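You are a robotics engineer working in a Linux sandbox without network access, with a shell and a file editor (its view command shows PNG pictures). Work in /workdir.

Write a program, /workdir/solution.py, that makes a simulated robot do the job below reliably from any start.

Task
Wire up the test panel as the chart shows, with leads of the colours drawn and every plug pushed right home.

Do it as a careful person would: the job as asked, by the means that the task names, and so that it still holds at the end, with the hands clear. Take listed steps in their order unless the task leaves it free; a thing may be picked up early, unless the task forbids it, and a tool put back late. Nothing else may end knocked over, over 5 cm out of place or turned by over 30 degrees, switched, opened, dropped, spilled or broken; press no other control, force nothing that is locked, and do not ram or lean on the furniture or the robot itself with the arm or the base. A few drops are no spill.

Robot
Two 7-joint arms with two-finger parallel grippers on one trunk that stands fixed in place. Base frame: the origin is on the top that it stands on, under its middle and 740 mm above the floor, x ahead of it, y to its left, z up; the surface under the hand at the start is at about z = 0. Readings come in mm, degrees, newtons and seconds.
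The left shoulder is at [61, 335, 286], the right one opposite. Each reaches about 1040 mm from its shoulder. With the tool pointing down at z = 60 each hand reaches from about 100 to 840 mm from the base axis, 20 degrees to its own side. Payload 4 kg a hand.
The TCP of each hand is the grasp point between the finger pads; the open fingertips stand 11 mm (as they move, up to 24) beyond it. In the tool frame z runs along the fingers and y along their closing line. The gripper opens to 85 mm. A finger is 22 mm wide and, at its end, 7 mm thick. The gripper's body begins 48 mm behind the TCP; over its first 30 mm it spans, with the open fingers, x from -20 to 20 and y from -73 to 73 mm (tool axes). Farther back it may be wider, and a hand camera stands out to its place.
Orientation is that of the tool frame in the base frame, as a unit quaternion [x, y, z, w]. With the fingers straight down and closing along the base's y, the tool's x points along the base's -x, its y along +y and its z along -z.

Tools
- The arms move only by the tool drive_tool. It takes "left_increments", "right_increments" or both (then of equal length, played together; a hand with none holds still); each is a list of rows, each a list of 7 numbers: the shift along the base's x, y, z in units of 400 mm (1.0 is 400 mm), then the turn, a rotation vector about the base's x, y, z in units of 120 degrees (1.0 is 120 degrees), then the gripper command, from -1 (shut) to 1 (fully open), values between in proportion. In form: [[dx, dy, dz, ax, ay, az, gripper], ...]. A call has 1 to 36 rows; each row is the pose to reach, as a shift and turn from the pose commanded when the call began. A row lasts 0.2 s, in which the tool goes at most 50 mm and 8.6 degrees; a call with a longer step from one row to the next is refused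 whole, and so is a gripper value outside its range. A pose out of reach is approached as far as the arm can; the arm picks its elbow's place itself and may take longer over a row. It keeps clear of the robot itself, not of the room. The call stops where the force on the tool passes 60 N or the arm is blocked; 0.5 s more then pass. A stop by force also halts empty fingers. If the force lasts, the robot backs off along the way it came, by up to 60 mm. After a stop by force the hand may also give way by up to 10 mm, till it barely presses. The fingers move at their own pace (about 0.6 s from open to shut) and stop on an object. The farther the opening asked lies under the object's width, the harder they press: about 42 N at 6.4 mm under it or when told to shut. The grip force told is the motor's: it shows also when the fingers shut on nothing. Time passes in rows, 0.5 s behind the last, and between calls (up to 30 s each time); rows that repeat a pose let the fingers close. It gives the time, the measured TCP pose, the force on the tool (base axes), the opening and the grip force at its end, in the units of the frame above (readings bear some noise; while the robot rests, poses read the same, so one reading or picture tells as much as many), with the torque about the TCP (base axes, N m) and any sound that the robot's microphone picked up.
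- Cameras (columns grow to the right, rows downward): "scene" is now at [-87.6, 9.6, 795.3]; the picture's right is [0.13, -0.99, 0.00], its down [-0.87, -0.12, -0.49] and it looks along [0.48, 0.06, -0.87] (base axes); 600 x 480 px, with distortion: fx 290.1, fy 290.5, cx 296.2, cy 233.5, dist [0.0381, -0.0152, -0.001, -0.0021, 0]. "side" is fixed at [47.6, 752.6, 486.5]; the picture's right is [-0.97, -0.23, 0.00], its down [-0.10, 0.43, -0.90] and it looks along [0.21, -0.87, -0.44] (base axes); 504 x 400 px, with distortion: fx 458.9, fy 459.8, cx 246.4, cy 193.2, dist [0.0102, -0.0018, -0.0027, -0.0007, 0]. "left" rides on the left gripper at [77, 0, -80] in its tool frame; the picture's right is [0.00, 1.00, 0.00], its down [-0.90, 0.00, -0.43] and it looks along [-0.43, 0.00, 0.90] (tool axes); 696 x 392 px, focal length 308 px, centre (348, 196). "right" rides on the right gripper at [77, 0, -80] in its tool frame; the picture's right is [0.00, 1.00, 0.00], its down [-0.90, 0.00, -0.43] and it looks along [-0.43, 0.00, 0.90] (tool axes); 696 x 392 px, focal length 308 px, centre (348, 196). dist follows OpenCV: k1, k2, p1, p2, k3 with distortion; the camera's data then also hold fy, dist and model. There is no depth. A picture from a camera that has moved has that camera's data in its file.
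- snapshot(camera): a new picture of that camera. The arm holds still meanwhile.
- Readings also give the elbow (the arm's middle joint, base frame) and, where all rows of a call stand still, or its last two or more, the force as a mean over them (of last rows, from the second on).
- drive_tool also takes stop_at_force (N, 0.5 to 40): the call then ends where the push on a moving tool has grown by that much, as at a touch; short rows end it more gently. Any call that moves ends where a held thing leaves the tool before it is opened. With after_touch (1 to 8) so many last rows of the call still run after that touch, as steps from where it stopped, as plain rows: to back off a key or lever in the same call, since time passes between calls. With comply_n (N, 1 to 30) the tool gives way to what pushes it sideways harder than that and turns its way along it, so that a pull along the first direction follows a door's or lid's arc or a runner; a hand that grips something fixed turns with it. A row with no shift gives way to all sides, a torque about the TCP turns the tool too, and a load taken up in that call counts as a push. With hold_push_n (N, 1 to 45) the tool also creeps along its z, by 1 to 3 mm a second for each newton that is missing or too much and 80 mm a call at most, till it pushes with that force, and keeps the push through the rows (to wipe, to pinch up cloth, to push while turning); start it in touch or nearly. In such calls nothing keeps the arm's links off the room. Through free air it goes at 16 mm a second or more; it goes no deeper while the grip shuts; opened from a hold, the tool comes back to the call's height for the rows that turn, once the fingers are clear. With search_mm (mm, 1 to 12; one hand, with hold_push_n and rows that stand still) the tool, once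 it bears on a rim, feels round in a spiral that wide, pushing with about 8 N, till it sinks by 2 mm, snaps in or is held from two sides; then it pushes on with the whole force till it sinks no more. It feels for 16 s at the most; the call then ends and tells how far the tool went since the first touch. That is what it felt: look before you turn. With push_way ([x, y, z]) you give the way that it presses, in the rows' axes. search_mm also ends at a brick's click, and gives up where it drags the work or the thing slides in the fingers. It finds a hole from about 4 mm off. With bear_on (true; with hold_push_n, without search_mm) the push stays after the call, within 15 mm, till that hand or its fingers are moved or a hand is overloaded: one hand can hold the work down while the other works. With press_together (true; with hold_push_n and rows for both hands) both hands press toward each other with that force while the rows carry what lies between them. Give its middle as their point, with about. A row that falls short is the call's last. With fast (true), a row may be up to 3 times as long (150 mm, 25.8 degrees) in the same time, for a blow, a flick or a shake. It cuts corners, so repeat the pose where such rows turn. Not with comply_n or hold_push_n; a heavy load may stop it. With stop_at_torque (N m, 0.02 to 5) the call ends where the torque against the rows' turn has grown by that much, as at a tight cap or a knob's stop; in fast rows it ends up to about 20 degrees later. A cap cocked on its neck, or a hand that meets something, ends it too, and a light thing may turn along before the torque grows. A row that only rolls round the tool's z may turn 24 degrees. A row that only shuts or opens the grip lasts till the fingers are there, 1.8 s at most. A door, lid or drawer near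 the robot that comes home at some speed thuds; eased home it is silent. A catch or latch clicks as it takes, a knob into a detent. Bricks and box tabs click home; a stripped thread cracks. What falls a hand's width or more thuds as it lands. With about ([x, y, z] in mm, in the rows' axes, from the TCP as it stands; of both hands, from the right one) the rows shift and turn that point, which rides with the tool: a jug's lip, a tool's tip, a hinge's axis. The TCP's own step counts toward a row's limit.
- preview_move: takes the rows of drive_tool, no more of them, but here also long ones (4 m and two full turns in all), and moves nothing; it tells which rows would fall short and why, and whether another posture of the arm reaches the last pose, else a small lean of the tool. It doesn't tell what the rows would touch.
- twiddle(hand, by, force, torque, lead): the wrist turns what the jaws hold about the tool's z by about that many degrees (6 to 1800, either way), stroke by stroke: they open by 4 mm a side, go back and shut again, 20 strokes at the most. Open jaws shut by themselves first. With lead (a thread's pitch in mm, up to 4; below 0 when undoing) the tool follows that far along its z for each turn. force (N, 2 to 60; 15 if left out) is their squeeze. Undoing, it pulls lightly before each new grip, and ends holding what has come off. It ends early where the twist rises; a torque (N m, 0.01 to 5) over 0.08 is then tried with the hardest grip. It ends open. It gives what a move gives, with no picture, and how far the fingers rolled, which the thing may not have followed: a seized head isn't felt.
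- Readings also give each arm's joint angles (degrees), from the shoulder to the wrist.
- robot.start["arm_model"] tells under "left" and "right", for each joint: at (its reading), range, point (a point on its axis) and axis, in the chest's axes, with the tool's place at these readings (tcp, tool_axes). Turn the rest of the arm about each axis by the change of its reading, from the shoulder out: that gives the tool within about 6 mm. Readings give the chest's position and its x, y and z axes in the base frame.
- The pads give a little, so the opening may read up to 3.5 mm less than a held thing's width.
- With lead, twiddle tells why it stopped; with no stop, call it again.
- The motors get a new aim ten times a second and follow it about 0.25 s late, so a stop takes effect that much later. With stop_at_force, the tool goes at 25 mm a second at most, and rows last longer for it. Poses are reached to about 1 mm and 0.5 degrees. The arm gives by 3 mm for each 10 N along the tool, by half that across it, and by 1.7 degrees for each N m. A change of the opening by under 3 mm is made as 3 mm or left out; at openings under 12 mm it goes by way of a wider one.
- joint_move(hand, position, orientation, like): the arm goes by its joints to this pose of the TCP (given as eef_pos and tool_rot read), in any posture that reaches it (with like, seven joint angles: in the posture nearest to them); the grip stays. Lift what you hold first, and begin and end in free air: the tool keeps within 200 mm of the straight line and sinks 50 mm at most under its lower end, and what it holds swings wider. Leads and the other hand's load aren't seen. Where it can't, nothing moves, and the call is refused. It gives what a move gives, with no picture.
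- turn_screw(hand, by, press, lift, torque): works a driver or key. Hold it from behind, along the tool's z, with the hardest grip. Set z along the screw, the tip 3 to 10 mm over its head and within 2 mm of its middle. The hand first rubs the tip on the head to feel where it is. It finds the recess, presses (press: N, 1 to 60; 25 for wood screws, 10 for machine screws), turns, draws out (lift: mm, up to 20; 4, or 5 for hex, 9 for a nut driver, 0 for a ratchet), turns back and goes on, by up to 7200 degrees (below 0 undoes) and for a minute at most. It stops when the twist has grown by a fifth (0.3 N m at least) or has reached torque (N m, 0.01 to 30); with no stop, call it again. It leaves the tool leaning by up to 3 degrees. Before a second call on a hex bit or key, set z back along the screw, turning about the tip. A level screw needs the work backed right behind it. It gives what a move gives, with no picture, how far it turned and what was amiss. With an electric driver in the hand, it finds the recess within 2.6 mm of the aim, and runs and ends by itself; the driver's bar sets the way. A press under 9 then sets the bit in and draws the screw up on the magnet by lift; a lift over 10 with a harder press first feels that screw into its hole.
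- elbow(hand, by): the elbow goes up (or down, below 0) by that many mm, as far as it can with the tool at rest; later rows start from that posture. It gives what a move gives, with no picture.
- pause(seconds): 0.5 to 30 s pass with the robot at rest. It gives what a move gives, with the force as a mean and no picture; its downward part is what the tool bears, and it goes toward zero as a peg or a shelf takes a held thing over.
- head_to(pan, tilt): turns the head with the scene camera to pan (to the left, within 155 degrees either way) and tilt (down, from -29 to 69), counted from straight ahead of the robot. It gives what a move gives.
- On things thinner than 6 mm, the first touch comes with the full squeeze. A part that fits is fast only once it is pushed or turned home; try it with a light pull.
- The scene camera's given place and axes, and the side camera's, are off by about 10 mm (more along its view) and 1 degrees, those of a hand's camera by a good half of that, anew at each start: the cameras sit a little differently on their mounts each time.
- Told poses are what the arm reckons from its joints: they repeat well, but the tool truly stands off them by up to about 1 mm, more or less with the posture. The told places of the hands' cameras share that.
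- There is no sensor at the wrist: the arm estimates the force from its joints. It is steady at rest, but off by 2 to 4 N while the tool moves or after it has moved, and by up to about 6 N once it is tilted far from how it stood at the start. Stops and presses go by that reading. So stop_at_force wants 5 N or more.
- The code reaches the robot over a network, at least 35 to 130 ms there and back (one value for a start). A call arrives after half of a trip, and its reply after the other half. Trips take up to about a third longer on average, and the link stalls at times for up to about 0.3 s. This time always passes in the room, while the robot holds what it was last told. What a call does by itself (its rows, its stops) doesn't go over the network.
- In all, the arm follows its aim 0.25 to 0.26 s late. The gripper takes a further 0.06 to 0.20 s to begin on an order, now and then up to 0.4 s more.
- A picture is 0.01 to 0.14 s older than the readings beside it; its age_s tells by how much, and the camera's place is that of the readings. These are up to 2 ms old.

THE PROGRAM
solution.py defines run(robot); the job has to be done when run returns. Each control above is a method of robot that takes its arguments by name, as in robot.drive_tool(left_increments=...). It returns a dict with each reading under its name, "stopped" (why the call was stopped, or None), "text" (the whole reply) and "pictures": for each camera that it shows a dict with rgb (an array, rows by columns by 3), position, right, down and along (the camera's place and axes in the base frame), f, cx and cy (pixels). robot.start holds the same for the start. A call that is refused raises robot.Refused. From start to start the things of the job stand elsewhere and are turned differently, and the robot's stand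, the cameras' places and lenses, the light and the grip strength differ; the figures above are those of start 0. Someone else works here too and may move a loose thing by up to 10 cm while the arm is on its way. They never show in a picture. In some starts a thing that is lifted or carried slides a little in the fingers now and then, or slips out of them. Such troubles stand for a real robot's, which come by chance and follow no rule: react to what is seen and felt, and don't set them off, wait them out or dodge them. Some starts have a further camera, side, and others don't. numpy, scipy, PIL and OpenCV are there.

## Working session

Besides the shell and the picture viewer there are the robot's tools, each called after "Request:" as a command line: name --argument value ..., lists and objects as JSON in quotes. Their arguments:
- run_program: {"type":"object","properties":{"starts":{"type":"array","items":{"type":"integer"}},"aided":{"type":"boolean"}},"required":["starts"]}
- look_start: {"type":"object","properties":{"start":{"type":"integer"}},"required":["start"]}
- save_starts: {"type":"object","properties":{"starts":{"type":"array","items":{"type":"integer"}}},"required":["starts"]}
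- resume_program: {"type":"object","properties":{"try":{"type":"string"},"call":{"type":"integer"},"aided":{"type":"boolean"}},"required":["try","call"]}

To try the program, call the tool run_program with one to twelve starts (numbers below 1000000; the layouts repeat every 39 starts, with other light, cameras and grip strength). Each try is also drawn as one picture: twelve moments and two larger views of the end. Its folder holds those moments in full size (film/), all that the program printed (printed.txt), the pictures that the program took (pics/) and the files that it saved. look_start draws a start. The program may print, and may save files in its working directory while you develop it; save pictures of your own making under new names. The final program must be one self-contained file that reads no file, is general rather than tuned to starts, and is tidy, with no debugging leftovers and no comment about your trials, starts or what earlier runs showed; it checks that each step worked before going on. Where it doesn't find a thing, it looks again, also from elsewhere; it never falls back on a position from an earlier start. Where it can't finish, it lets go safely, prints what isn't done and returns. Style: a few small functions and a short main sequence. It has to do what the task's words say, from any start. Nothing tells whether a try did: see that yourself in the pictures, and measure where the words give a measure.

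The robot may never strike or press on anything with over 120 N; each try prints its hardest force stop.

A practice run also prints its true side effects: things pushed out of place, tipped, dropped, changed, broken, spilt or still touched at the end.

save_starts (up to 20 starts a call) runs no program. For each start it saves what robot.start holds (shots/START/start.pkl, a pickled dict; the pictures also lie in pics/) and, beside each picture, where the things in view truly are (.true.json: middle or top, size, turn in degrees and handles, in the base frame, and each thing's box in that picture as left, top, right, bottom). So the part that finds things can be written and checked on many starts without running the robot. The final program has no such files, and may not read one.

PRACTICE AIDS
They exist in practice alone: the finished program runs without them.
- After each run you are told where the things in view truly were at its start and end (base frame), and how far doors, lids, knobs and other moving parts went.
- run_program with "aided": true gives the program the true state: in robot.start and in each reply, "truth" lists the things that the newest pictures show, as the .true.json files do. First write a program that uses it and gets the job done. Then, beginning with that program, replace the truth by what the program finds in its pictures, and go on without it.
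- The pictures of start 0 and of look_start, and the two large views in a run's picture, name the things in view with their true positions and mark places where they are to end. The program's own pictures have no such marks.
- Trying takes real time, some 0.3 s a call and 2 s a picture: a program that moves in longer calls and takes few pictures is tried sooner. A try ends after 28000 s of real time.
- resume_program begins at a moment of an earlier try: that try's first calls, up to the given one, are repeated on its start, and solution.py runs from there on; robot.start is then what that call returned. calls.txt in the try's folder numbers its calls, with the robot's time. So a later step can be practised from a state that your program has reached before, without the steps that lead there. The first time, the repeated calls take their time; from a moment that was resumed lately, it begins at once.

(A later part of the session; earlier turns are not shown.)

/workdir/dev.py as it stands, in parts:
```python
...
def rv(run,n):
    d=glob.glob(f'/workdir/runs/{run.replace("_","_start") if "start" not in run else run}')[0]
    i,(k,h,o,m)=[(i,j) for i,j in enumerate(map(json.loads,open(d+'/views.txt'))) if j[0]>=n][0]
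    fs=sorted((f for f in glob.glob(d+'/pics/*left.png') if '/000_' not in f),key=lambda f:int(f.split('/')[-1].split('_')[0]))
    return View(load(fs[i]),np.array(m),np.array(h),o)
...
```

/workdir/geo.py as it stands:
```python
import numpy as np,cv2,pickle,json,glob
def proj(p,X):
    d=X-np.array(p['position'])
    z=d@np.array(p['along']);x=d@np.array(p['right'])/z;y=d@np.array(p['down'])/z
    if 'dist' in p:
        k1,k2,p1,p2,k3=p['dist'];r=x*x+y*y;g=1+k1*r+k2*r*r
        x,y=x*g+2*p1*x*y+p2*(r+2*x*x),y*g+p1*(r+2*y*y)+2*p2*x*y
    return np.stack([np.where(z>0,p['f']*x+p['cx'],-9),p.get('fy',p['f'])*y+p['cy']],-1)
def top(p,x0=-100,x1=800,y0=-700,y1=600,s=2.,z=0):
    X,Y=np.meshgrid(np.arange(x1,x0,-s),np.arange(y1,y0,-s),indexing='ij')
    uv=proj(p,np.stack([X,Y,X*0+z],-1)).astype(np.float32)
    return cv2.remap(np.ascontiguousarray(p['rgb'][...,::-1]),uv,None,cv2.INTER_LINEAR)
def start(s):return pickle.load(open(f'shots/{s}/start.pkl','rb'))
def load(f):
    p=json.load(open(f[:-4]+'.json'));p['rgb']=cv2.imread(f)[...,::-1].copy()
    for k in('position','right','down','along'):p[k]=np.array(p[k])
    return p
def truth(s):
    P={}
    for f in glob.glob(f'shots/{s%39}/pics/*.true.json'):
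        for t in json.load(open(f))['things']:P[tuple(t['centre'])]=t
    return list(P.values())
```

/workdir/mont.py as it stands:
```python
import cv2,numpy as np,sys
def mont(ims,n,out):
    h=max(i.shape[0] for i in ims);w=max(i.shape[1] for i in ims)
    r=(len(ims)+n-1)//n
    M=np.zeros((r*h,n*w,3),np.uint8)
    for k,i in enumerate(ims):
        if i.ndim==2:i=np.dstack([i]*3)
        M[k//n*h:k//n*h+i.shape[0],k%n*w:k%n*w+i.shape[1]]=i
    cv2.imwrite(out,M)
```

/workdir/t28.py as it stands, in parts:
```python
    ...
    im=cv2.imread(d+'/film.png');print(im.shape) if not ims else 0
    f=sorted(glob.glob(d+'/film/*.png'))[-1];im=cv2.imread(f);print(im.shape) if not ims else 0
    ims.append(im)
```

Request:
run_program --starts '[350,303,286,312,281,295,302,314,288,400,517,1234]'

```text
start 350: the program ran to its end; ended at 912 s after 539 calls; force stops 0; side effects: none; picture: runs/035_start350/film.png
truly, at the start (base frame, mm): red patch lead middle [183.0, 377.0, 3.0]; red banana plug middle [286.0, 369.0, 6.0], turned -111.0 degrees; red banana plug middle [265.0, 314.0, 6.0], turned -111.0 degrees; red patch lead middle [199.0, -9.0, 3.0]; red banana plug middle [295.0, 29.0, 6.0], turned -85.0 degrees; red banana plug middle [300.0, -29.0, 6.0], turned -85.0 degrees; yellow patch lead middle [262.0, -248.0, 3.0]; yellow banana plug middle [357.0, -210.0, 6.0], turned -85.0 degrees; yellow banana plug middle [363.0, -268.0, 6.0], turned -85.0 degrees; yellow patch lead middle [243.0, 134.0, 6.0]; yellow banana plug middle [346.0, 133.0, 6.0], turned -111.0 degrees; yellow banana plug middle [325.0, 79.0, 6.0], turned -111.0 degrees; blue patch lead middle [146.0, 107.0, 3.0]; blue banana plug middle [232.0, 163.0,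 6.0], turned -73.0 degrees; blue banana plug middle [249.0, 108.0, 6.0], turned -73.0 degrees; black patch lead middle [145.0, -140.0, 3.0]
truly, at the end (base frame, mm): red patch lead middle [277.0, 209.0, 24.0]; red banana plug middle [363.0, 182.0, 42.0], turned -96.0 degrees; red banana plug middle [363.0, 258.0, 42.0], turned -90.0 degrees; red patch lead middle [269.0, 163.0, 25.0]; red banana plug middle [363.0, 222.0, 42.0], turned -90.0 degrees; red banana plug middle [363.0, 106.0, 42.0], turned -90.0 degrees; yellow patch lead middle [271.0, 13.0, 21.0]; yellow banana plug middle [363.0, 70.0, 42.0], turned -90.0 degrees; yellow banana plug middle [363.0, -46.0, 42.0], turned -90.0 degrees; yellow patch lead middle [270.0, -130.0, 25.0]; yellow banana plug middle [363.0, -82.0, 42.0], turned -90.0 degrees; yellow banana plug middle [363.0, -158.0, 42.0], turned -90.0 degrees; blue patch lead middle [271.0, -61.0, 21.0]; blue banana plug middle [363.0, -6.0, 42.0], turned -90.0 degrees; blue banana plug middle [363.0, -122.0, 42.0], turned -90.0 degrees; black patch lead middle [270.0, 88.0, 21.0]

start 303: the program ran to its end; ended at 1036 s after 588 calls; force stops 0; side effects: none; picture: runs/035_start303/film.png
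truly, at the start (base frame, mm): red patch lead middle [162.0, 224.0, 3.0]; red banana plug middle [224.0, 305.0, 6.0], turned -54.0 degrees; red banana plug middle [258.0, 258.0, 6.0], turned -54.0 degrees; red patch lead middle [81.0, -127.0, 4.0]; red banana plug middle [178.0, -80.0, 6.0], turned -79.0 degrees; red banana plug middle [176.0, -135.0, 6.0], turned -74.0 degrees; yellow patch lead middle [198.0, -347.0, 3.0]; yellow banana plug middle [299.0, -328.0, 6.0], turned -96.0 degrees; yellow banana plug middle [294.0, -386.0, 6.0], turned -96.0 degrees; yellow patch lead middle [141.0, -9.0, 3.0]; yellow banana plug middle [236.0, 30.0, 6.0], turned -84.0 degrees; yellow banana plug middle [242.0, -27.0, 6.0], turned -84.0 degrees; blue patch lead middle [51.0, 116.0, 3.0]; blue banana plug middle [151.0, 138.0, 6.0], turned -94.0 degrees; blue banana plug middle [147.0, 80.0, 6.0], turned -94.0 degrees; black patch lead middle [110.0, -195.0, 4.0]
truly, at the end (base frame, mm): red patch lead middle [170.0, 122.0, 17.0]; red banana plug middle [263.0, 158.0, 42.0], turned -90.0 degrees; red banana plug middle [263.0, 82.0, 42.0], turned -90.0 degrees; red patch lead middle [171.0, 61.0, 21.0]; red banana plug middle [263.0, 122.0, 42.0], turned -90.0 degrees; red banana plug middle [263.0, 6.0, 42.0], turned -90.0 degrees; yellow patch lead middle [182.0, -85.0, 24.0]; yellow banana plug middle [263.0, -146.0, 42.0], turned -90.0 degrees; yellow banana plug middle [263.0, -30.0, 42.0], turned -90.0 degrees; yellow patch lead middle [168.0, -217.0, 24.0]; yellow banana plug middle [263.0, -182.0, 42.0], turned 90.0 degrees; yellow banana plug middle [263.0, -258.0, 42.0], turned -90.0 degrees; blue patch lead middle [171.0, -159.0, 28.0]; blue banana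 plug middle [263.0, -106.0, 42.0], turned 90.0 degrees; blue banana plug middle [263.0, -222.0, 42.0], turned 90.0 degrees; black patch lead middle [171.0, -15.0, 21.0]
Trying again: the arm did not get through: out of reach.
Trying again: a yellow plug had to be drawn clear first.

start 286: the program ran to its end; ended at 1119 s after 621 calls; force stops 0; side effects: none; picture: runs/035_start286/film.png
truly, at the start (base frame, mm): red patch lead middle [258.0, 273.0, 3.0]; red banana plug middle [339.0, 337.0, 6.0], turned -68.0 degrees; red banana plug middle [360.0, 283.0, 6.0], turned -68.0 degrees; red patch lead middle [177.0, -56.0, 3.0]; red banana plug middle [267.0, -8.0, 6.0], turned -78.0 degrees; red banana plug middle [279.0, -64.0, 6.0], turned -78.0 degrees; yellow patch lead middle [175.0, -253.0, 4.0]; yellow banana plug middle [273.0, -282.0, 6.0], turned -121.0 degrees; yellow banana plug middle [244.0, -329.0, 6.0], turned -126.0 degrees; yellow patch lead middle [139.0, 58.0, 3.0]; yellow banana plug middle [231.0, 104.0, 6.0], turned -80.0 degrees; yellow banana plug middle [241.0, 47.0, 6.0], turned -80.0 degrees; blue patch lead middle [125.0, 209.0, 3.0]; blue banana plug middle [226.0, 226.0, 6.0], turned -97.0 degrees; blue banana plug middle [219.0, 168.0, 6.0], turned -97.0 degrees; black patch lead middle [157.0, -183.0, 3.0]
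truly, at the end (base frame, mm): red patch lead middle [219.0, 171.0, 20.0]; red banana plug middle [313.0, 208.0, 42.0], turned -90.0 degrees; red banana plug middle [313.0, 132.0, 42.0], turned -90.0 degrees; red patch lead middle [221.0, 114.0, 21.0]; red banana plug middle [313.0, 172.0, 42.0], turned -90.0 degrees; red banana plug middle [313.0, 56.0, 42.0], turned -90.0 degrees; yellow patch lead middle [220.0, -36.0, 23.0]; yellow banana plug middle [313.0, 20.0, 42.0], turned -90.0 degrees; yellow banana plug middle [313.0, -96.0, 42.0], turned -90.0 degrees; yellow patch lead middle [218.0, -163.0, 27.0]; yellow banana plug middle [313.0, -132.0, 42.0], turned 90.0 degrees; yellow banana plug middle [313.0, -208.0, 42.0], turned -90.0 degrees; blue patch lead middle [221.0, -109.0, 28.0]; blue banana plug middle [313.0, -56.0, 42.0], turned 90.0 degrees; blue banana plug middle [313.0, -172.0, 42.0], turned -90.0 degrees; black patch lead middle [221.0, 39.0, 20.0]
Trying again: the fingers did not close on the yellow plug.
Trying again: the fingers did not close on the yellow plug.
Trying again: a yellow plug had to be drawn clear first.
Trying again: a yellow plug had to be drawn clear first.

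start 312: the program ran to its end; ended at 958 s after 578 calls; force stops 0; side effects: none; picture: runs/035_start312/film.png
truly, at the start (base frame, mm): red patch lead middle [149.0, 247.0, 4.0]; red banana plug middle [235.0, 303.0, 6.0], turned -73.0 degrees; red banana plug middle [252.0, 246.0, 6.0], turned -75.0 degrees; red patch lead middle [209.0, -42.0, 3.0]; red banana plug middle [307.0, -11.0, 6.0], turned -89.0 degrees; red banana plug middle [308.0, -69.0, 6.0], turned -89.0 degrees; yellow patch lead middle [235.0, -260.0, 3.0]; yellow banana plug middle [337.0, -278.0, 6.0], turned -116.0 degrees; yellow banana plug middle [311.0, -330.0, 6.0], turned -116.0 degrees; yellow patch lead middle [197.0, 87.0, 3.0]; yellow banana plug middle [298.0, 106.0, 6.0], turned -96.0 degrees; yellow banana plug middle [292.0, 49.0, 6.0], turned -96.0 degrees; blue patch lead middle [223.0, 242.0, 3.0]; blue banana plug middle [323.0, 220.0, 6.0], turned -120.0 degrees; blue banana plug middle [295.0, 169.0, 6.0], turned -119.0 degrees; black patch lead middle [155.0, -143.0, 3.0]
truly, at the end (base frame, mm): red patch lead middle [273.0, 109.0, 30.0]; red banana plug middle [363.0, 56.0, 42.0], turned 92.0 degrees; red banana plug middle [363.0, 172.0, 42.0], turned -90.0 degrees; red patch lead middle [268.0, 171.0, 21.0]; red banana plug middle [363.0, 208.0, 42.0], turned -90.0 degrees; red banana plug middle [363.0, 132.0, 42.0], turned -90.0 degrees; yellow patch lead middle [271.0, -36.0, 20.0]; yellow banana plug middle [363.0, 20.0, 42.0], turned -90.0 degrees; yellow banana plug middle [363.0, -96.0, 42.0], turned -90.0 degrees; yellow patch lead middle [269.0, -164.0, 30.0]; yellow banana plug middle [363.0, -132.0, 42.0], turned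 90.0 degrees; yellow banana plug middle [363.0, -208.0, 42.0], turned -92.0 degrees; blue patch lead middle [271.0, -110.0, 21.0]; blue banana plug middle [363.0, -56.0, 42.0], turned -90.0 degrees; blue banana plug middle [363.0, -172.0, 42.0], turned -90.0 degrees; black patch lead middle [271.0, 38.0, 20.0]
Trying again: the fingers did not close on the red plug.

start 281: the program ran to its end; ended at 1096 s after 621 calls; force stops 0; side effects: none; picture: runs/035_start281/film.png
truly, at the start (base frame, mm): red patch lead middle [371.0, 344.0, 3.0]; red banana plug middle [468.0, 311.0, 6.0], turned -125.0 degrees; red banana plug middle [435.0, 264.0, 6.0], turned -125.0 degrees; red patch lead middle [216.0, -128.0, 3.0]; red banana plug middle [305.0, -77.0, 6.0], turned -77.0 degrees; red banana plug middle [318.0, -133.0, 6.0], turned -77.0 degrees; yellow patch lead middle [301.0, -328.0, 3.0]; yellow banana plug middle [402.0, -348.0, 6.0], turned -118.0 degrees; yellow banana plug middle [375.0, -400.0, 6.0], turned -118.0 degrees; yellow patch lead middle [250.0, 6.0, 3.0]; yellow banana plug middle [350.0, 30.0, 6.0], turned -93.0 degrees; yellow banana plug middle [347.0, -28.0, 6.0], turned -93.0 degrees; blue patch lead middle [268.0, 132.0, 3.0]; blue banana plug middle [364.0, 169.0, 6.0], turned -85.0 degrees; blue banana plug middle [369.0, 111.0, 6.0], turned -85.0 degrees; black patch lead middle [293.0, -170.0, 3.0]
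truly, at the end (base frame, mm): red patch lead middle [319.0, 121.0, 20.0]; red banana plug middle [413.0, 158.0, 42.0], turned -90.0 degrees; red banana plug middle [413.0, 82.0, 42.0], turned -90.0 degrees; red patch lead middle [321.0, 64.0, 21.0]; red banana plug middle [413.0, 122.0, 42.0], turned -90.0 degrees; red banana plug middle [413.0, 6.0, 42.0], turned -90.0 degrees; yellow patch lead middle [320.0, -88.0, 22.0]; yellow banana plug middle [413.0, -30.0, 42.0], turned -90.0 degrees; yellow banana plug middle [413.0, -146.0, 42.0], turned -90.0 degrees; yellow patch lead middle [318.0, -212.0, 27.0]; yellow banana plug middle [413.0, -182.0, 42.0], turned 89.0 degrees; yellow banana plug middle [413.0, -258.0, 42.0], turned -87.0 degrees; blue patch lead middle [321.0, -157.0, 28.0]; blue banana plug middle [413.0, -106.0, 42.0], turned 91.0 degrees; blue banana plug middle [413.0, -222.0, 42.0], turned -90.0 degrees; black patch lead middle [322.0, -20.0, 22.0]

start 295: the program ran to its end; ended at 909 s after 540 calls; force stops 0; side effects: none; picture: runs/035_start295/film.png
truly, at the start (base frame, mm): red patch lead middle [326.0, 206.0, 3.0]; red banana plug middle [421.0, 245.0, 6.0], turned -84.0 degrees; red banana plug middle [427.0, 187.0, 6.0], turned -84.0 degrees; red patch lead middle [223.0, -128.0, 3.0]; red banana plug middle [326.0, -136.0, 6.0], turned -111.0 degrees; red banana plug middle [305.0, -190.0, 6.0], turned -111.0 degrees; yellow patch lead middle [269.0, -438.0, 3.0]; yellow banana plug middle [359.0, -389.0, 6.0], turned -78.0 degrees; yellow banana plug middle [372.0, -446.0, 6.0], turned -78.0 degrees; yellow patch lead middle [231.0, -17.0, 3.0]; yellow banana plug middle [334.0, -19.0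, 6.0], turned -108.0 degrees; yellow banana plug middle [317.0, -74.0, 6.0], turned -108.0 degrees; blue patch lead middle [186.0, 91.0, 3.0]; blue banana plug middle [288.0, 80.0, 6.0], turned -112.0 degrees; blue banana plug middle [266.0, 27.0, 6.0], turned -112.0 degrees; black patch lead middle [267.0, -301.0, 3.0]
truly, at the end (base frame, mm): red patch lead middle [319.0, 71.0, 20.0]; red banana plug middle [413.0, 108.0, 42.0], turned -90.0 degrees; red banana plug middle [413.0, 32.0, 42.0], turned -90.0 degrees; red patch lead middle [320.0, 15.0, 21.0]; red banana plug middle [413.0, 72.0, 42.0], turned -90.0 degrees; red banana plug middle [413.0, -44.0, 42.0], turned -90.0 degrees; yellow patch lead middle [320.0, -137.0, 22.0]; yellow banana plug middle [413.0, -80.0, 42.0], turned -90.0 degrees; yellow banana plug middle [413.0, -196.0, 42.0], turned -90.0 degrees; yellow patch lead middle [319.0, -262.0, 29.0]; yellow banana plug middle [413.0, -232.0, 42.0], turned 90.0 degrees; yellow banana plug middle [413.0, -308.0, 42.0], turned -91.0 degrees; blue patch lead middle [321.0, -208.0, 26.0]; blue banana plug middle [413.0, -156.0, 42.0], turned 90.0 degrees; blue banana plug middle [413.0, -272.0, 42.0], turned -88.0 degrees; black patch lead middle [321.0, -61.0, 21.0]

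start 302: the program ran to its end; ended at 932 s after 550 calls; force stops 0; side effects: none; picture: runs/035_start302/film.png
truly, at the start (base frame, mm): red patch lead middle [207.0, 197.0, 3.0]; red banana plug middle [302.0, 235.0, 6.0], turned -84.0 degrees; red banana plug middle [308.0, 177.0, 6.0], turned -84.0 degrees; red patch lead middle [245.0, -101.0, 3.0]; red banana plug middle [348.0, -94.0, 6.0], turned -103.0 degrees; red banana plug middle [336.0, -151.0, 6.0], turned -102.0 degrees; yellow patch lead middle [331.0, -350.0, 3.0]; yellow banana plug middle [433.0, -336.0, 6.0], turned -98.0 degrees; yellow banana plug middle [424.0, -393.0, 6.0], turned -98.0 degrees; yellow patch lead middle [209.0, 10.0, 3.0]; yellow banana plug middle [311.0, 21.0, 6.0], turned -100.0 degrees; yellow banana plug middle [301.0, -36.0, 6.0], turned -100.0 degrees; blue patch lead middle [275.0, 93.0, 3.0]; blue banana plug middle [371.0, 131.0, 6.0], turned -85.0 degrees; blue banana plug middle [376.0, 73.0, 6.0], turned -85.0 degrees; black patch lead middle [265.0, -227.0, 3.0]
truly, at the end (base frame, mm): red patch lead middle [319.0, 121.0, 20.0]; red banana plug middle [413.0, 158.0, 42.0], turned -90.0 degrees; red banana plug middle [413.0, 82.0, 42.0], turned -90.0 degrees; red patch lead middle [320.0, 64.0, 21.0]; red banana plug middle [413.0, 122.0, 42.0], turned -90.0 degrees; red banana plug middle [413.0, 6.0, 42.0], turned -90.0 degrees; yellow patch lead middle [331.0, -75.0, 23.0]; yellow banana plug middle [413.0, -146.0, 42.0], turned -90.0 degrees; yellow banana plug middle [413.0, -30.0, 42.0], turned -90.0 degrees; yellow patch lead middle [319.0, -212.0, 28.0]; yellow banana plug middle [413.0, -182.0, 42.0], turned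 91.0 degrees; yellow banana plug middle [413.0, -258.0, 42.0], turned -90.0 degrees; blue patch lead middle [321.0, -158.0, 26.0]; blue banana plug middle [413.0, -106.0, 42.0], turned 90.0 degrees; blue banana plug middle [413.0, -222.0, 42.0], turned -89.0 degrees; black patch lead middle [325.0, -32.0, 24.0]

start 314: the program ran to its end; ended at 976 s after 567 calls; force stops 0; side effects: none; picture: runs/035_start314/film.png
truly, at the start (base frame, mm): red patch lead middle [220.0, 283.0, 3.0]; red banana plug middle [299.0, 349.0, 6.0], turned -66.0 degrees; red banana plug middle [322.0, 296.0, 6.0], turned -66.0 degrees; red patch lead middle [169.0, -82.0, 3.0]; red banana plug middle [252.0, -22.0, 6.0], turned -71.0 degrees; red banana plug middle [271.0, -77.0, 6.0], turned -71.0 degrees; yellow patch lead middle [191.0, -240.0, 3.0]; yellow banana plug middle [293.0, -258.0, 6.0], turned -116.0 degrees; yellow banana plug middle [267.0, -310.0, 6.0], turned -116.0 degrees; yellow patch lead middle [160.0, 19.0, 3.0]; yellow banana plug middle [245.0, 77.0, 6.0], turned -72.0 degrees; yellow banana plug middle [263.0, 22.0, 6.0], turned -72.0 degrees; blue patch lead middle [139.0, 195.0, 3.0]; blue banana plug middle [237.0, 226.0, 6.0], turned -89.0 degrees; blue banana plug middle [238.0, 168.0, 6.0], turned -89.0 degrees; black patch lead middle [184.0, -156.0, 3.0]
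truly, at the end (base frame, mm): red patch lead middle [219.0, 170.0, 20.0]; red banana plug middle [313.0, 208.0, 42.0], turned -90.0 degrees; red banana plug middle [313.0, 132.0, 42.0], turned -90.0 degrees; red patch lead middle [225.0, 113.0, 17.0]; red banana plug middle [313.0, 172.0, 42.0], turned -90.0 degrees; red banana plug middle [313.0, 56.0, 42.0], turned -90.0 degrees; yellow patch lead middle [220.0, -40.0, 21.0]; yellow banana plug middle [313.0, 20.0, 42.0], turned -90.0 degrees; yellow banana plug middle [313.0, -96.0, 42.0], turned -90.0 degrees; yellow patch lead middle [219.0, -162.0, 28.0]; yellow banana plug middle [313.0, -132.0, 42.0], turned 90.0 degrees; yellow banana plug middle [313.0, -208.0, 42.0], turned -91.0 degrees; blue patch lead middle [221.0, -108.0, 22.0]; blue banana plug middle [313.0, -56.0, 42.0], turned -90.0 degrees; blue banana plug middle [313.0, -172.0, 42.0], turned -90.0 degrees; black patch lead middle [221.0, 38.0, 20.0]

start 288: the program ran to its end; ended at 931 s after 541 calls; force stops 0; side effects: none; picture: runs/035_start288/film.png
truly, at the start (base frame, mm): red patch lead middle [317.0, 200.0, 3.0]; red banana plug middle [403.0, 256.0, 6.0], turned -73.0 degrees; red banana plug middle [420.0, 200.0, 6.0], turned -73.0 degrees; red patch lead middle [227.0, -158.0, 3.0]; red banana plug middle [322.0, -117.0, 6.0], turned -83.0 degrees; red banana plug middle [329.0, -174.0, 6.0], turned -83.0 degrees; yellow patch lead middle [203.0, -429.0, 3.0]; yellow banana plug middle [286.0, -367.0, 6.0], turned -70.0 degrees; yellow banana plug middle [306.0, -421.0, 6.0], turned -70.0 degrees; yellow patch lead middle [271.0, -46.0, 3.0]; yellow banana plug middle [366.0, -7.0, 6.0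], turned -84.0 degrees; yellow banana plug middle [372.0, -65.0, 6.0], turned -84.0 degrees; blue patch lead middle [247.0, 29.0, 3.0]; blue banana plug middle [326.0, 95.0, 6.0], turned -67.0 degrees; blue banana plug middle [349.0, 41.0, 6.0], turned -67.0 degrees; black patch lead middle [220.0, -242.0, 3.0]
truly, at the end (base frame, mm): red patch lead middle [321.0, 14.0, 21.0]; red banana plug middle [413.0, 72.0, 42.0], turned -90.0 degrees; red banana plug middle [413.0, -44.0, 42.0], turned -90.0 degrees; red patch lead middle [319.0, 71.0, 20.0]; red banana plug middle [413.0, 108.0, 42.0], turned -90.0 degrees; red banana plug middle [413.0, 32.0, 42.0], turned -90.0 degrees; yellow patch lead middle [320.0, -138.0, 22.0]; yellow banana plug middle [413.0, -80.0, 42.0], turned -90.0 degrees; yellow banana plug middle [413.0, -196.0, 42.0], turned -90.0 degrees; yellow patch lead middle [318.0, -262.0, 28.0]; yellow banana plug middle [413.0, -232.0, 42.0], turned 90.0 degrees; yellow banana plug middle [413.0, -308.0, 42.0], turned -80.0 degrees; blue patch lead middle [321.0, -208.0, 26.0]; blue banana plug middle [413.0, -156.0, 42.0], turned 90.0 degrees; blue banana plug middle [413.0, -272.0, 42.0], turned -87.0 degrees; black patch lead middle [320.0, -61.0, 21.0]

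start 400: the program ran to its end; ended at 942 s after 540 calls; force stops 0; side effects: none; picture: runs/035_start400/film.png
truly, at the start (base frame, mm): red patch lead middle [312.0, 390.0, 3.0]; red banana plug middle [415.0, 384.0, 6.0], turned -110.0 degrees; red banana plug middle [395.0, 329.0, 6.0], turned -110.0 degrees; red patch lead middle [267.0, 12.0, 3.0]; red banana plug middle [369.0, 25.0, 6.0], turned -99.0 degrees; red banana plug middle [360.0, -32.0, 6.0], turned -99.0 degrees; yellow patch lead middle [388.0, -326.0, 3.0]; yellow banana plug middle [463.0, -256.0, 6.0], turned -63.0 degrees; yellow banana plug middle [489.0, -308.0, 6.0], turned -63.0 degrees; yellow patch lead middle [233.0, 121.0, 3.0]; yellow banana plug middle [332.0, 149.0, 6.0], turned -91.0 degrees; yellow banana plug middle [331.0, 91.0, 6.0], turned -90.0 degrees; blue patch lead middle [296.0, 213.0, 3.0]; blue banana plug middle [392.0, 250.0, 6.0], turned -85.0 degrees; blue banana plug middle [397.0, 192.0, 6.0], turned -85.0 degrees; black patch lead middle [275.0, -197.0, 3.0]
truly, at the end (base frame, mm): red patch lead middle [319.0, 221.0, 20.0]; red banana plug middle [413.0, 258.0, 42.0], turned -90.0 degrees; red banana plug middle [413.0, 182.0, 42.0], turned -90.0 degrees; red patch lead middle [321.0, 164.0, 21.0]; red banana plug middle [413.0, 222.0, 42.0], turned -90.0 degrees; red banana plug middle [413.0, 106.0, 42.0], turned -90.0 degrees; yellow patch lead middle [320.0, 12.0, 22.0]; yellow banana plug middle [413.0, 70.0, 42.0], turned -90.0 degrees; yellow banana plug middle [413.0, -46.0, 42.0], turned -90.0 degrees; yellow patch lead middle [319.0, -112.0, 28.0]; yellow banana plug middle [413.0, -82.0, 42.0], turned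 89.0 degrees; yellow banana plug middle [413.0, -158.0, 42.0], turned -91.0 degrees; blue patch lead middle [321.0, -59.0, 27.0]; blue banana plug middle [413.0, -6.0, 42.0], turned 90.0 degrees; blue banana plug middle [413.0, -122.0, 42.0], turned -85.0 degrees; black patch lead middle [321.0, 89.0, 20.0]

start 517: the program ran to its end; ended at 885 s after 532 calls; force stops 0; side effects: none; picture: runs/035_start517/film.png
truly, at the start (base frame, mm): red patch lead middle [312.0, 390.0, 3.0]; red banana plug middle [415.0, 384.0, 6.0], turned -110.0 degrees; red banana plug middle [395.0, 329.0, 6.0], turned -110.0 degrees; red patch lead middle [267.0, 12.0, 3.0]; red banana plug middle [369.0, 25.0, 6.0], turned -99.0 degrees; red banana plug middle [360.0, -32.0, 6.0], turned -99.0 degrees; yellow patch lead middle [388.0, -326.0, 3.0]; yellow banana plug middle [463.0, -256.0, 6.0], turned -63.0 degrees; yellow banana plug middle [489.0, -308.0, 6.0], turned -63.0 degrees; yellow patch lead middle [233.0, 121.0, 3.0]; yellow banana plug middle [332.0, 149.0, 6.0], turned -90.0 degrees; yellow banana plug middle [331.0, 91.0, 6.0], turned -90.0 degrees; blue patch lead middle [296.0, 213.0, 3.0]; blue banana plug middle [392.0, 250.0, 6.0], turned -85.0 degrees; blue banana plug middle [397.0, 192.0, 6.0], turned -85.0 degrees; black patch lead middle [275.0, -197.0, 3.0]
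truly, at the end (base frame, mm): red patch lead middle [319.0, 221.0, 21.0]; red banana plug middle [413.0, 258.0, 42.0], turned -90.0 degrees; red banana plug middle [413.0, 182.0, 42.0], turned -90.0 degrees; red patch lead middle [320.0, 165.0, 21.0]; red banana plug middle [413.0, 222.0, 42.0], turned -90.0 degrees; red banana plug middle [413.0, 106.0, 42.0], turned -90.0 degrees; yellow patch lead middle [320.0, 11.0, 22.0]; yellow banana plug middle [413.0, 70.0, 42.0], turned -90.0 degrees; yellow banana plug middle [413.0, -46.0, 42.0], turned -90.0 degrees; yellow patch lead middle [319.0, -112.0, 29.0]; yellow banana plug middle [413.0, -82.0, 42.0], turned 90.0 degrees; yellow banana plug middle [413.0, -158.0, 42.0], turned -89.0 degrees; blue patch lead middle [321.0, -60.0, 27.0]; blue banana plug middle [413.0, -6.0, 42.0], turned 90.0 degrees; blue banana plug middle [413.0, -122.0, 42.0], turned -91.0 degrees; black patch lead middle [321.0, 90.0, 21.0]

start 1234: the program ran to its end; ended at 883 s after 532 calls; force stops 0; side effects: none; picture: runs/035_start1234/film.png
truly, at the start (base frame, mm): red patch lead middle [237.0, 370.0, 3.0]; red banana plug middle [340.0, 370.0, 6.0], turned -107.0 degrees; red banana plug middle [323.0, 314.0, 6.0], turned -107.0 degrees; red patch lead middle [227.0, 42.0, 3.0]; red banana plug middle [330.0, 33.0, 6.0], turned -111.0 degrees; red banana plug middle [309.0, -21.0, 6.0], turned -111.0 degrees; yellow patch lead middle [216.0, -231.0, 3.0]; yellow banana plug middle [317.0, -210.0, 6.0], turned -94.0 degrees; yellow banana plug middle [312.0, -268.0, 6.0], turned -94.0 degrees; yellow patch lead middle [249.0, 157.0, 3.0]; yellow banana plug middle [351.0, 150.0, 6.0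], turned -111.0 degrees; yellow banana plug middle [331.0, 96.0, 6.0], turned -111.0 degrees; blue patch lead middle [287.0, 250.0, 3.0]; blue banana plug middle [389.0, 267.0, 6.0], turned -97.0 degrees; blue banana plug middle [382.0, 209.0, 6.0], turned -97.0 degrees; black patch lead middle [205.0, -83.0, 3.0]
truly, at the end (base frame, mm): red patch lead middle [319.0, 220.0, 20.0]; red banana plug middle [413.0, 258.0, 42.0], turned -90.0 degrees; red banana plug middle [413.0, 182.0, 42.0], turned -90.0 degrees; red patch lead middle [320.0, 164.0, 21.0]; red banana plug middle [413.0, 222.0, 42.0], turned -90.0 degrees; red banana plug middle [413.0, 106.0, 42.0], turned -90.0 degrees; yellow patch lead middle [320.0, 12.0, 22.0]; yellow banana plug middle [413.0, 70.0, 42.0], turned -90.0 degrees; yellow banana plug middle [413.0, -46.0, 42.0], turned -90.0 degrees; yellow patch lead middle [318.0, -112.0, 28.0]; yellow banana plug middle [413.0, -82.0, 42.0], turned 89.0 degrees; yellow banana plug middle [413.0, -158.0, 42.0], turned -90.0 degrees; blue patch lead middle [321.0, -58.0, 27.0]; blue banana plug middle [413.0, -6.0, 42.0], turned 90.0 degrees; blue banana plug middle [413.0, -122.0, 42.0], turned -93.0 degrees; black patch lead middle [320.0, 89.0, 21.0]
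```

```bash
cd /workdir && cmp solution.py runs/035_start350/solution.py && echo same; grep -l "Not done" runs/035*/printed.txt; cat > t31.py <<'E'
exec(open('dev.py').read())
rows=[];ends=[]
for d in sorted(glob.glob('runs/035_*')):
    fs=sorted((f for f in glob.glob(d+'/pics/*left.png') if '/000_' not in f),key=lambda f:int(f.split('/')[-1].split('_')[0]))
    last=fs[-12:][::-1]
    tiles=[]
    for i in (2,3,6):
        im=cv2.imread(last[i])[::-1,::-1][50:190,308:388]
        tiles.append(cv2.resize((255*(im/255)**.65).astype(np.uint8),None,fx=1.5,fy=1.5,interpolation=cv2.INTER_CUBIC))
    t=np.hstack(tiles+[np.zeros((210,8,3),np.uint8)]);cv2.putText(t,d[14:],(3,204),0,.5,(0,255,255));rows.append(t)
    e=cv2.imread(sorted(glob.glob(d+'/film/*.png'))[-1]);e=np.ascontiguousarray(e[90:330,116:484]);cv2.putText(e,d[14:],(3,232),0,.5,(0,255,255));ends.append(e)
g=lambda a:np.vstack([np.hstack(a[i:i+4]) for i in range(0,12,4)])
cv2.imwrite('v/final_check.png',np.vstack([g(rows),g(ends)]))
E
python t31.py
```

```text
same
```

View /workdir/v/final_check.png

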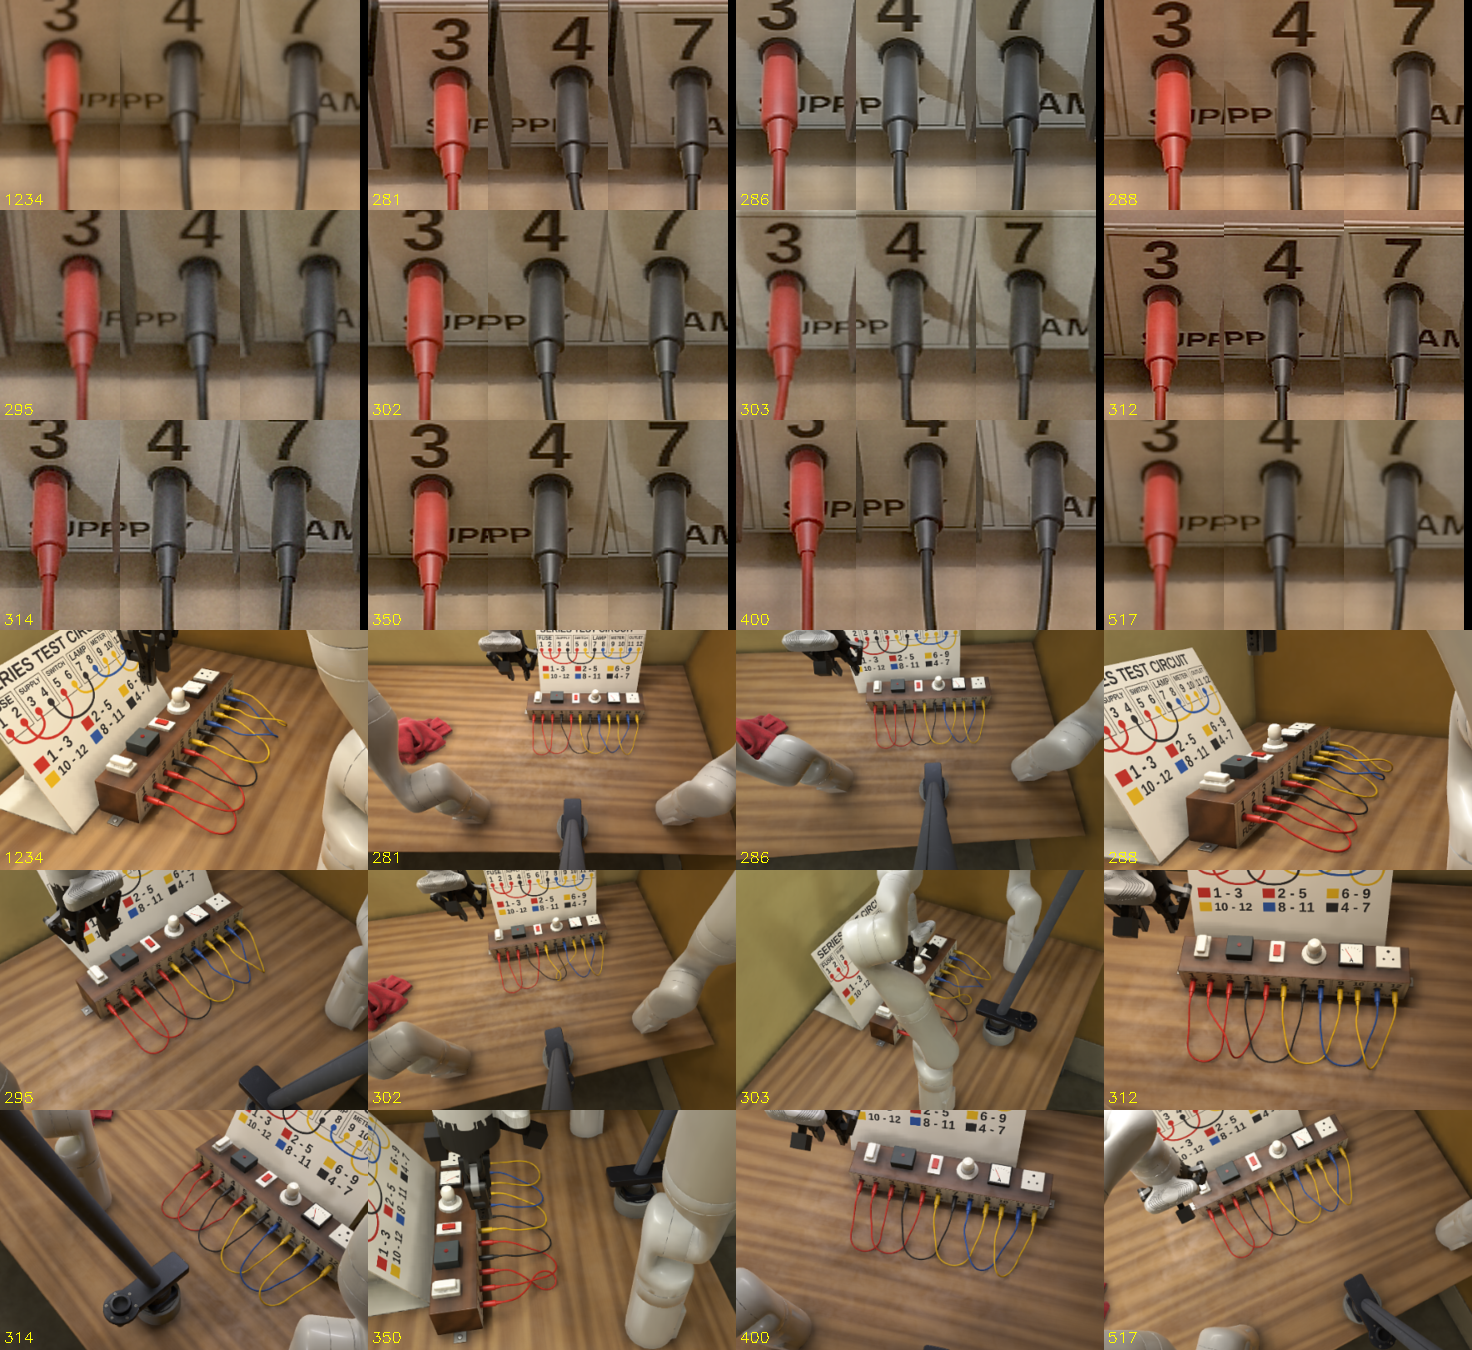

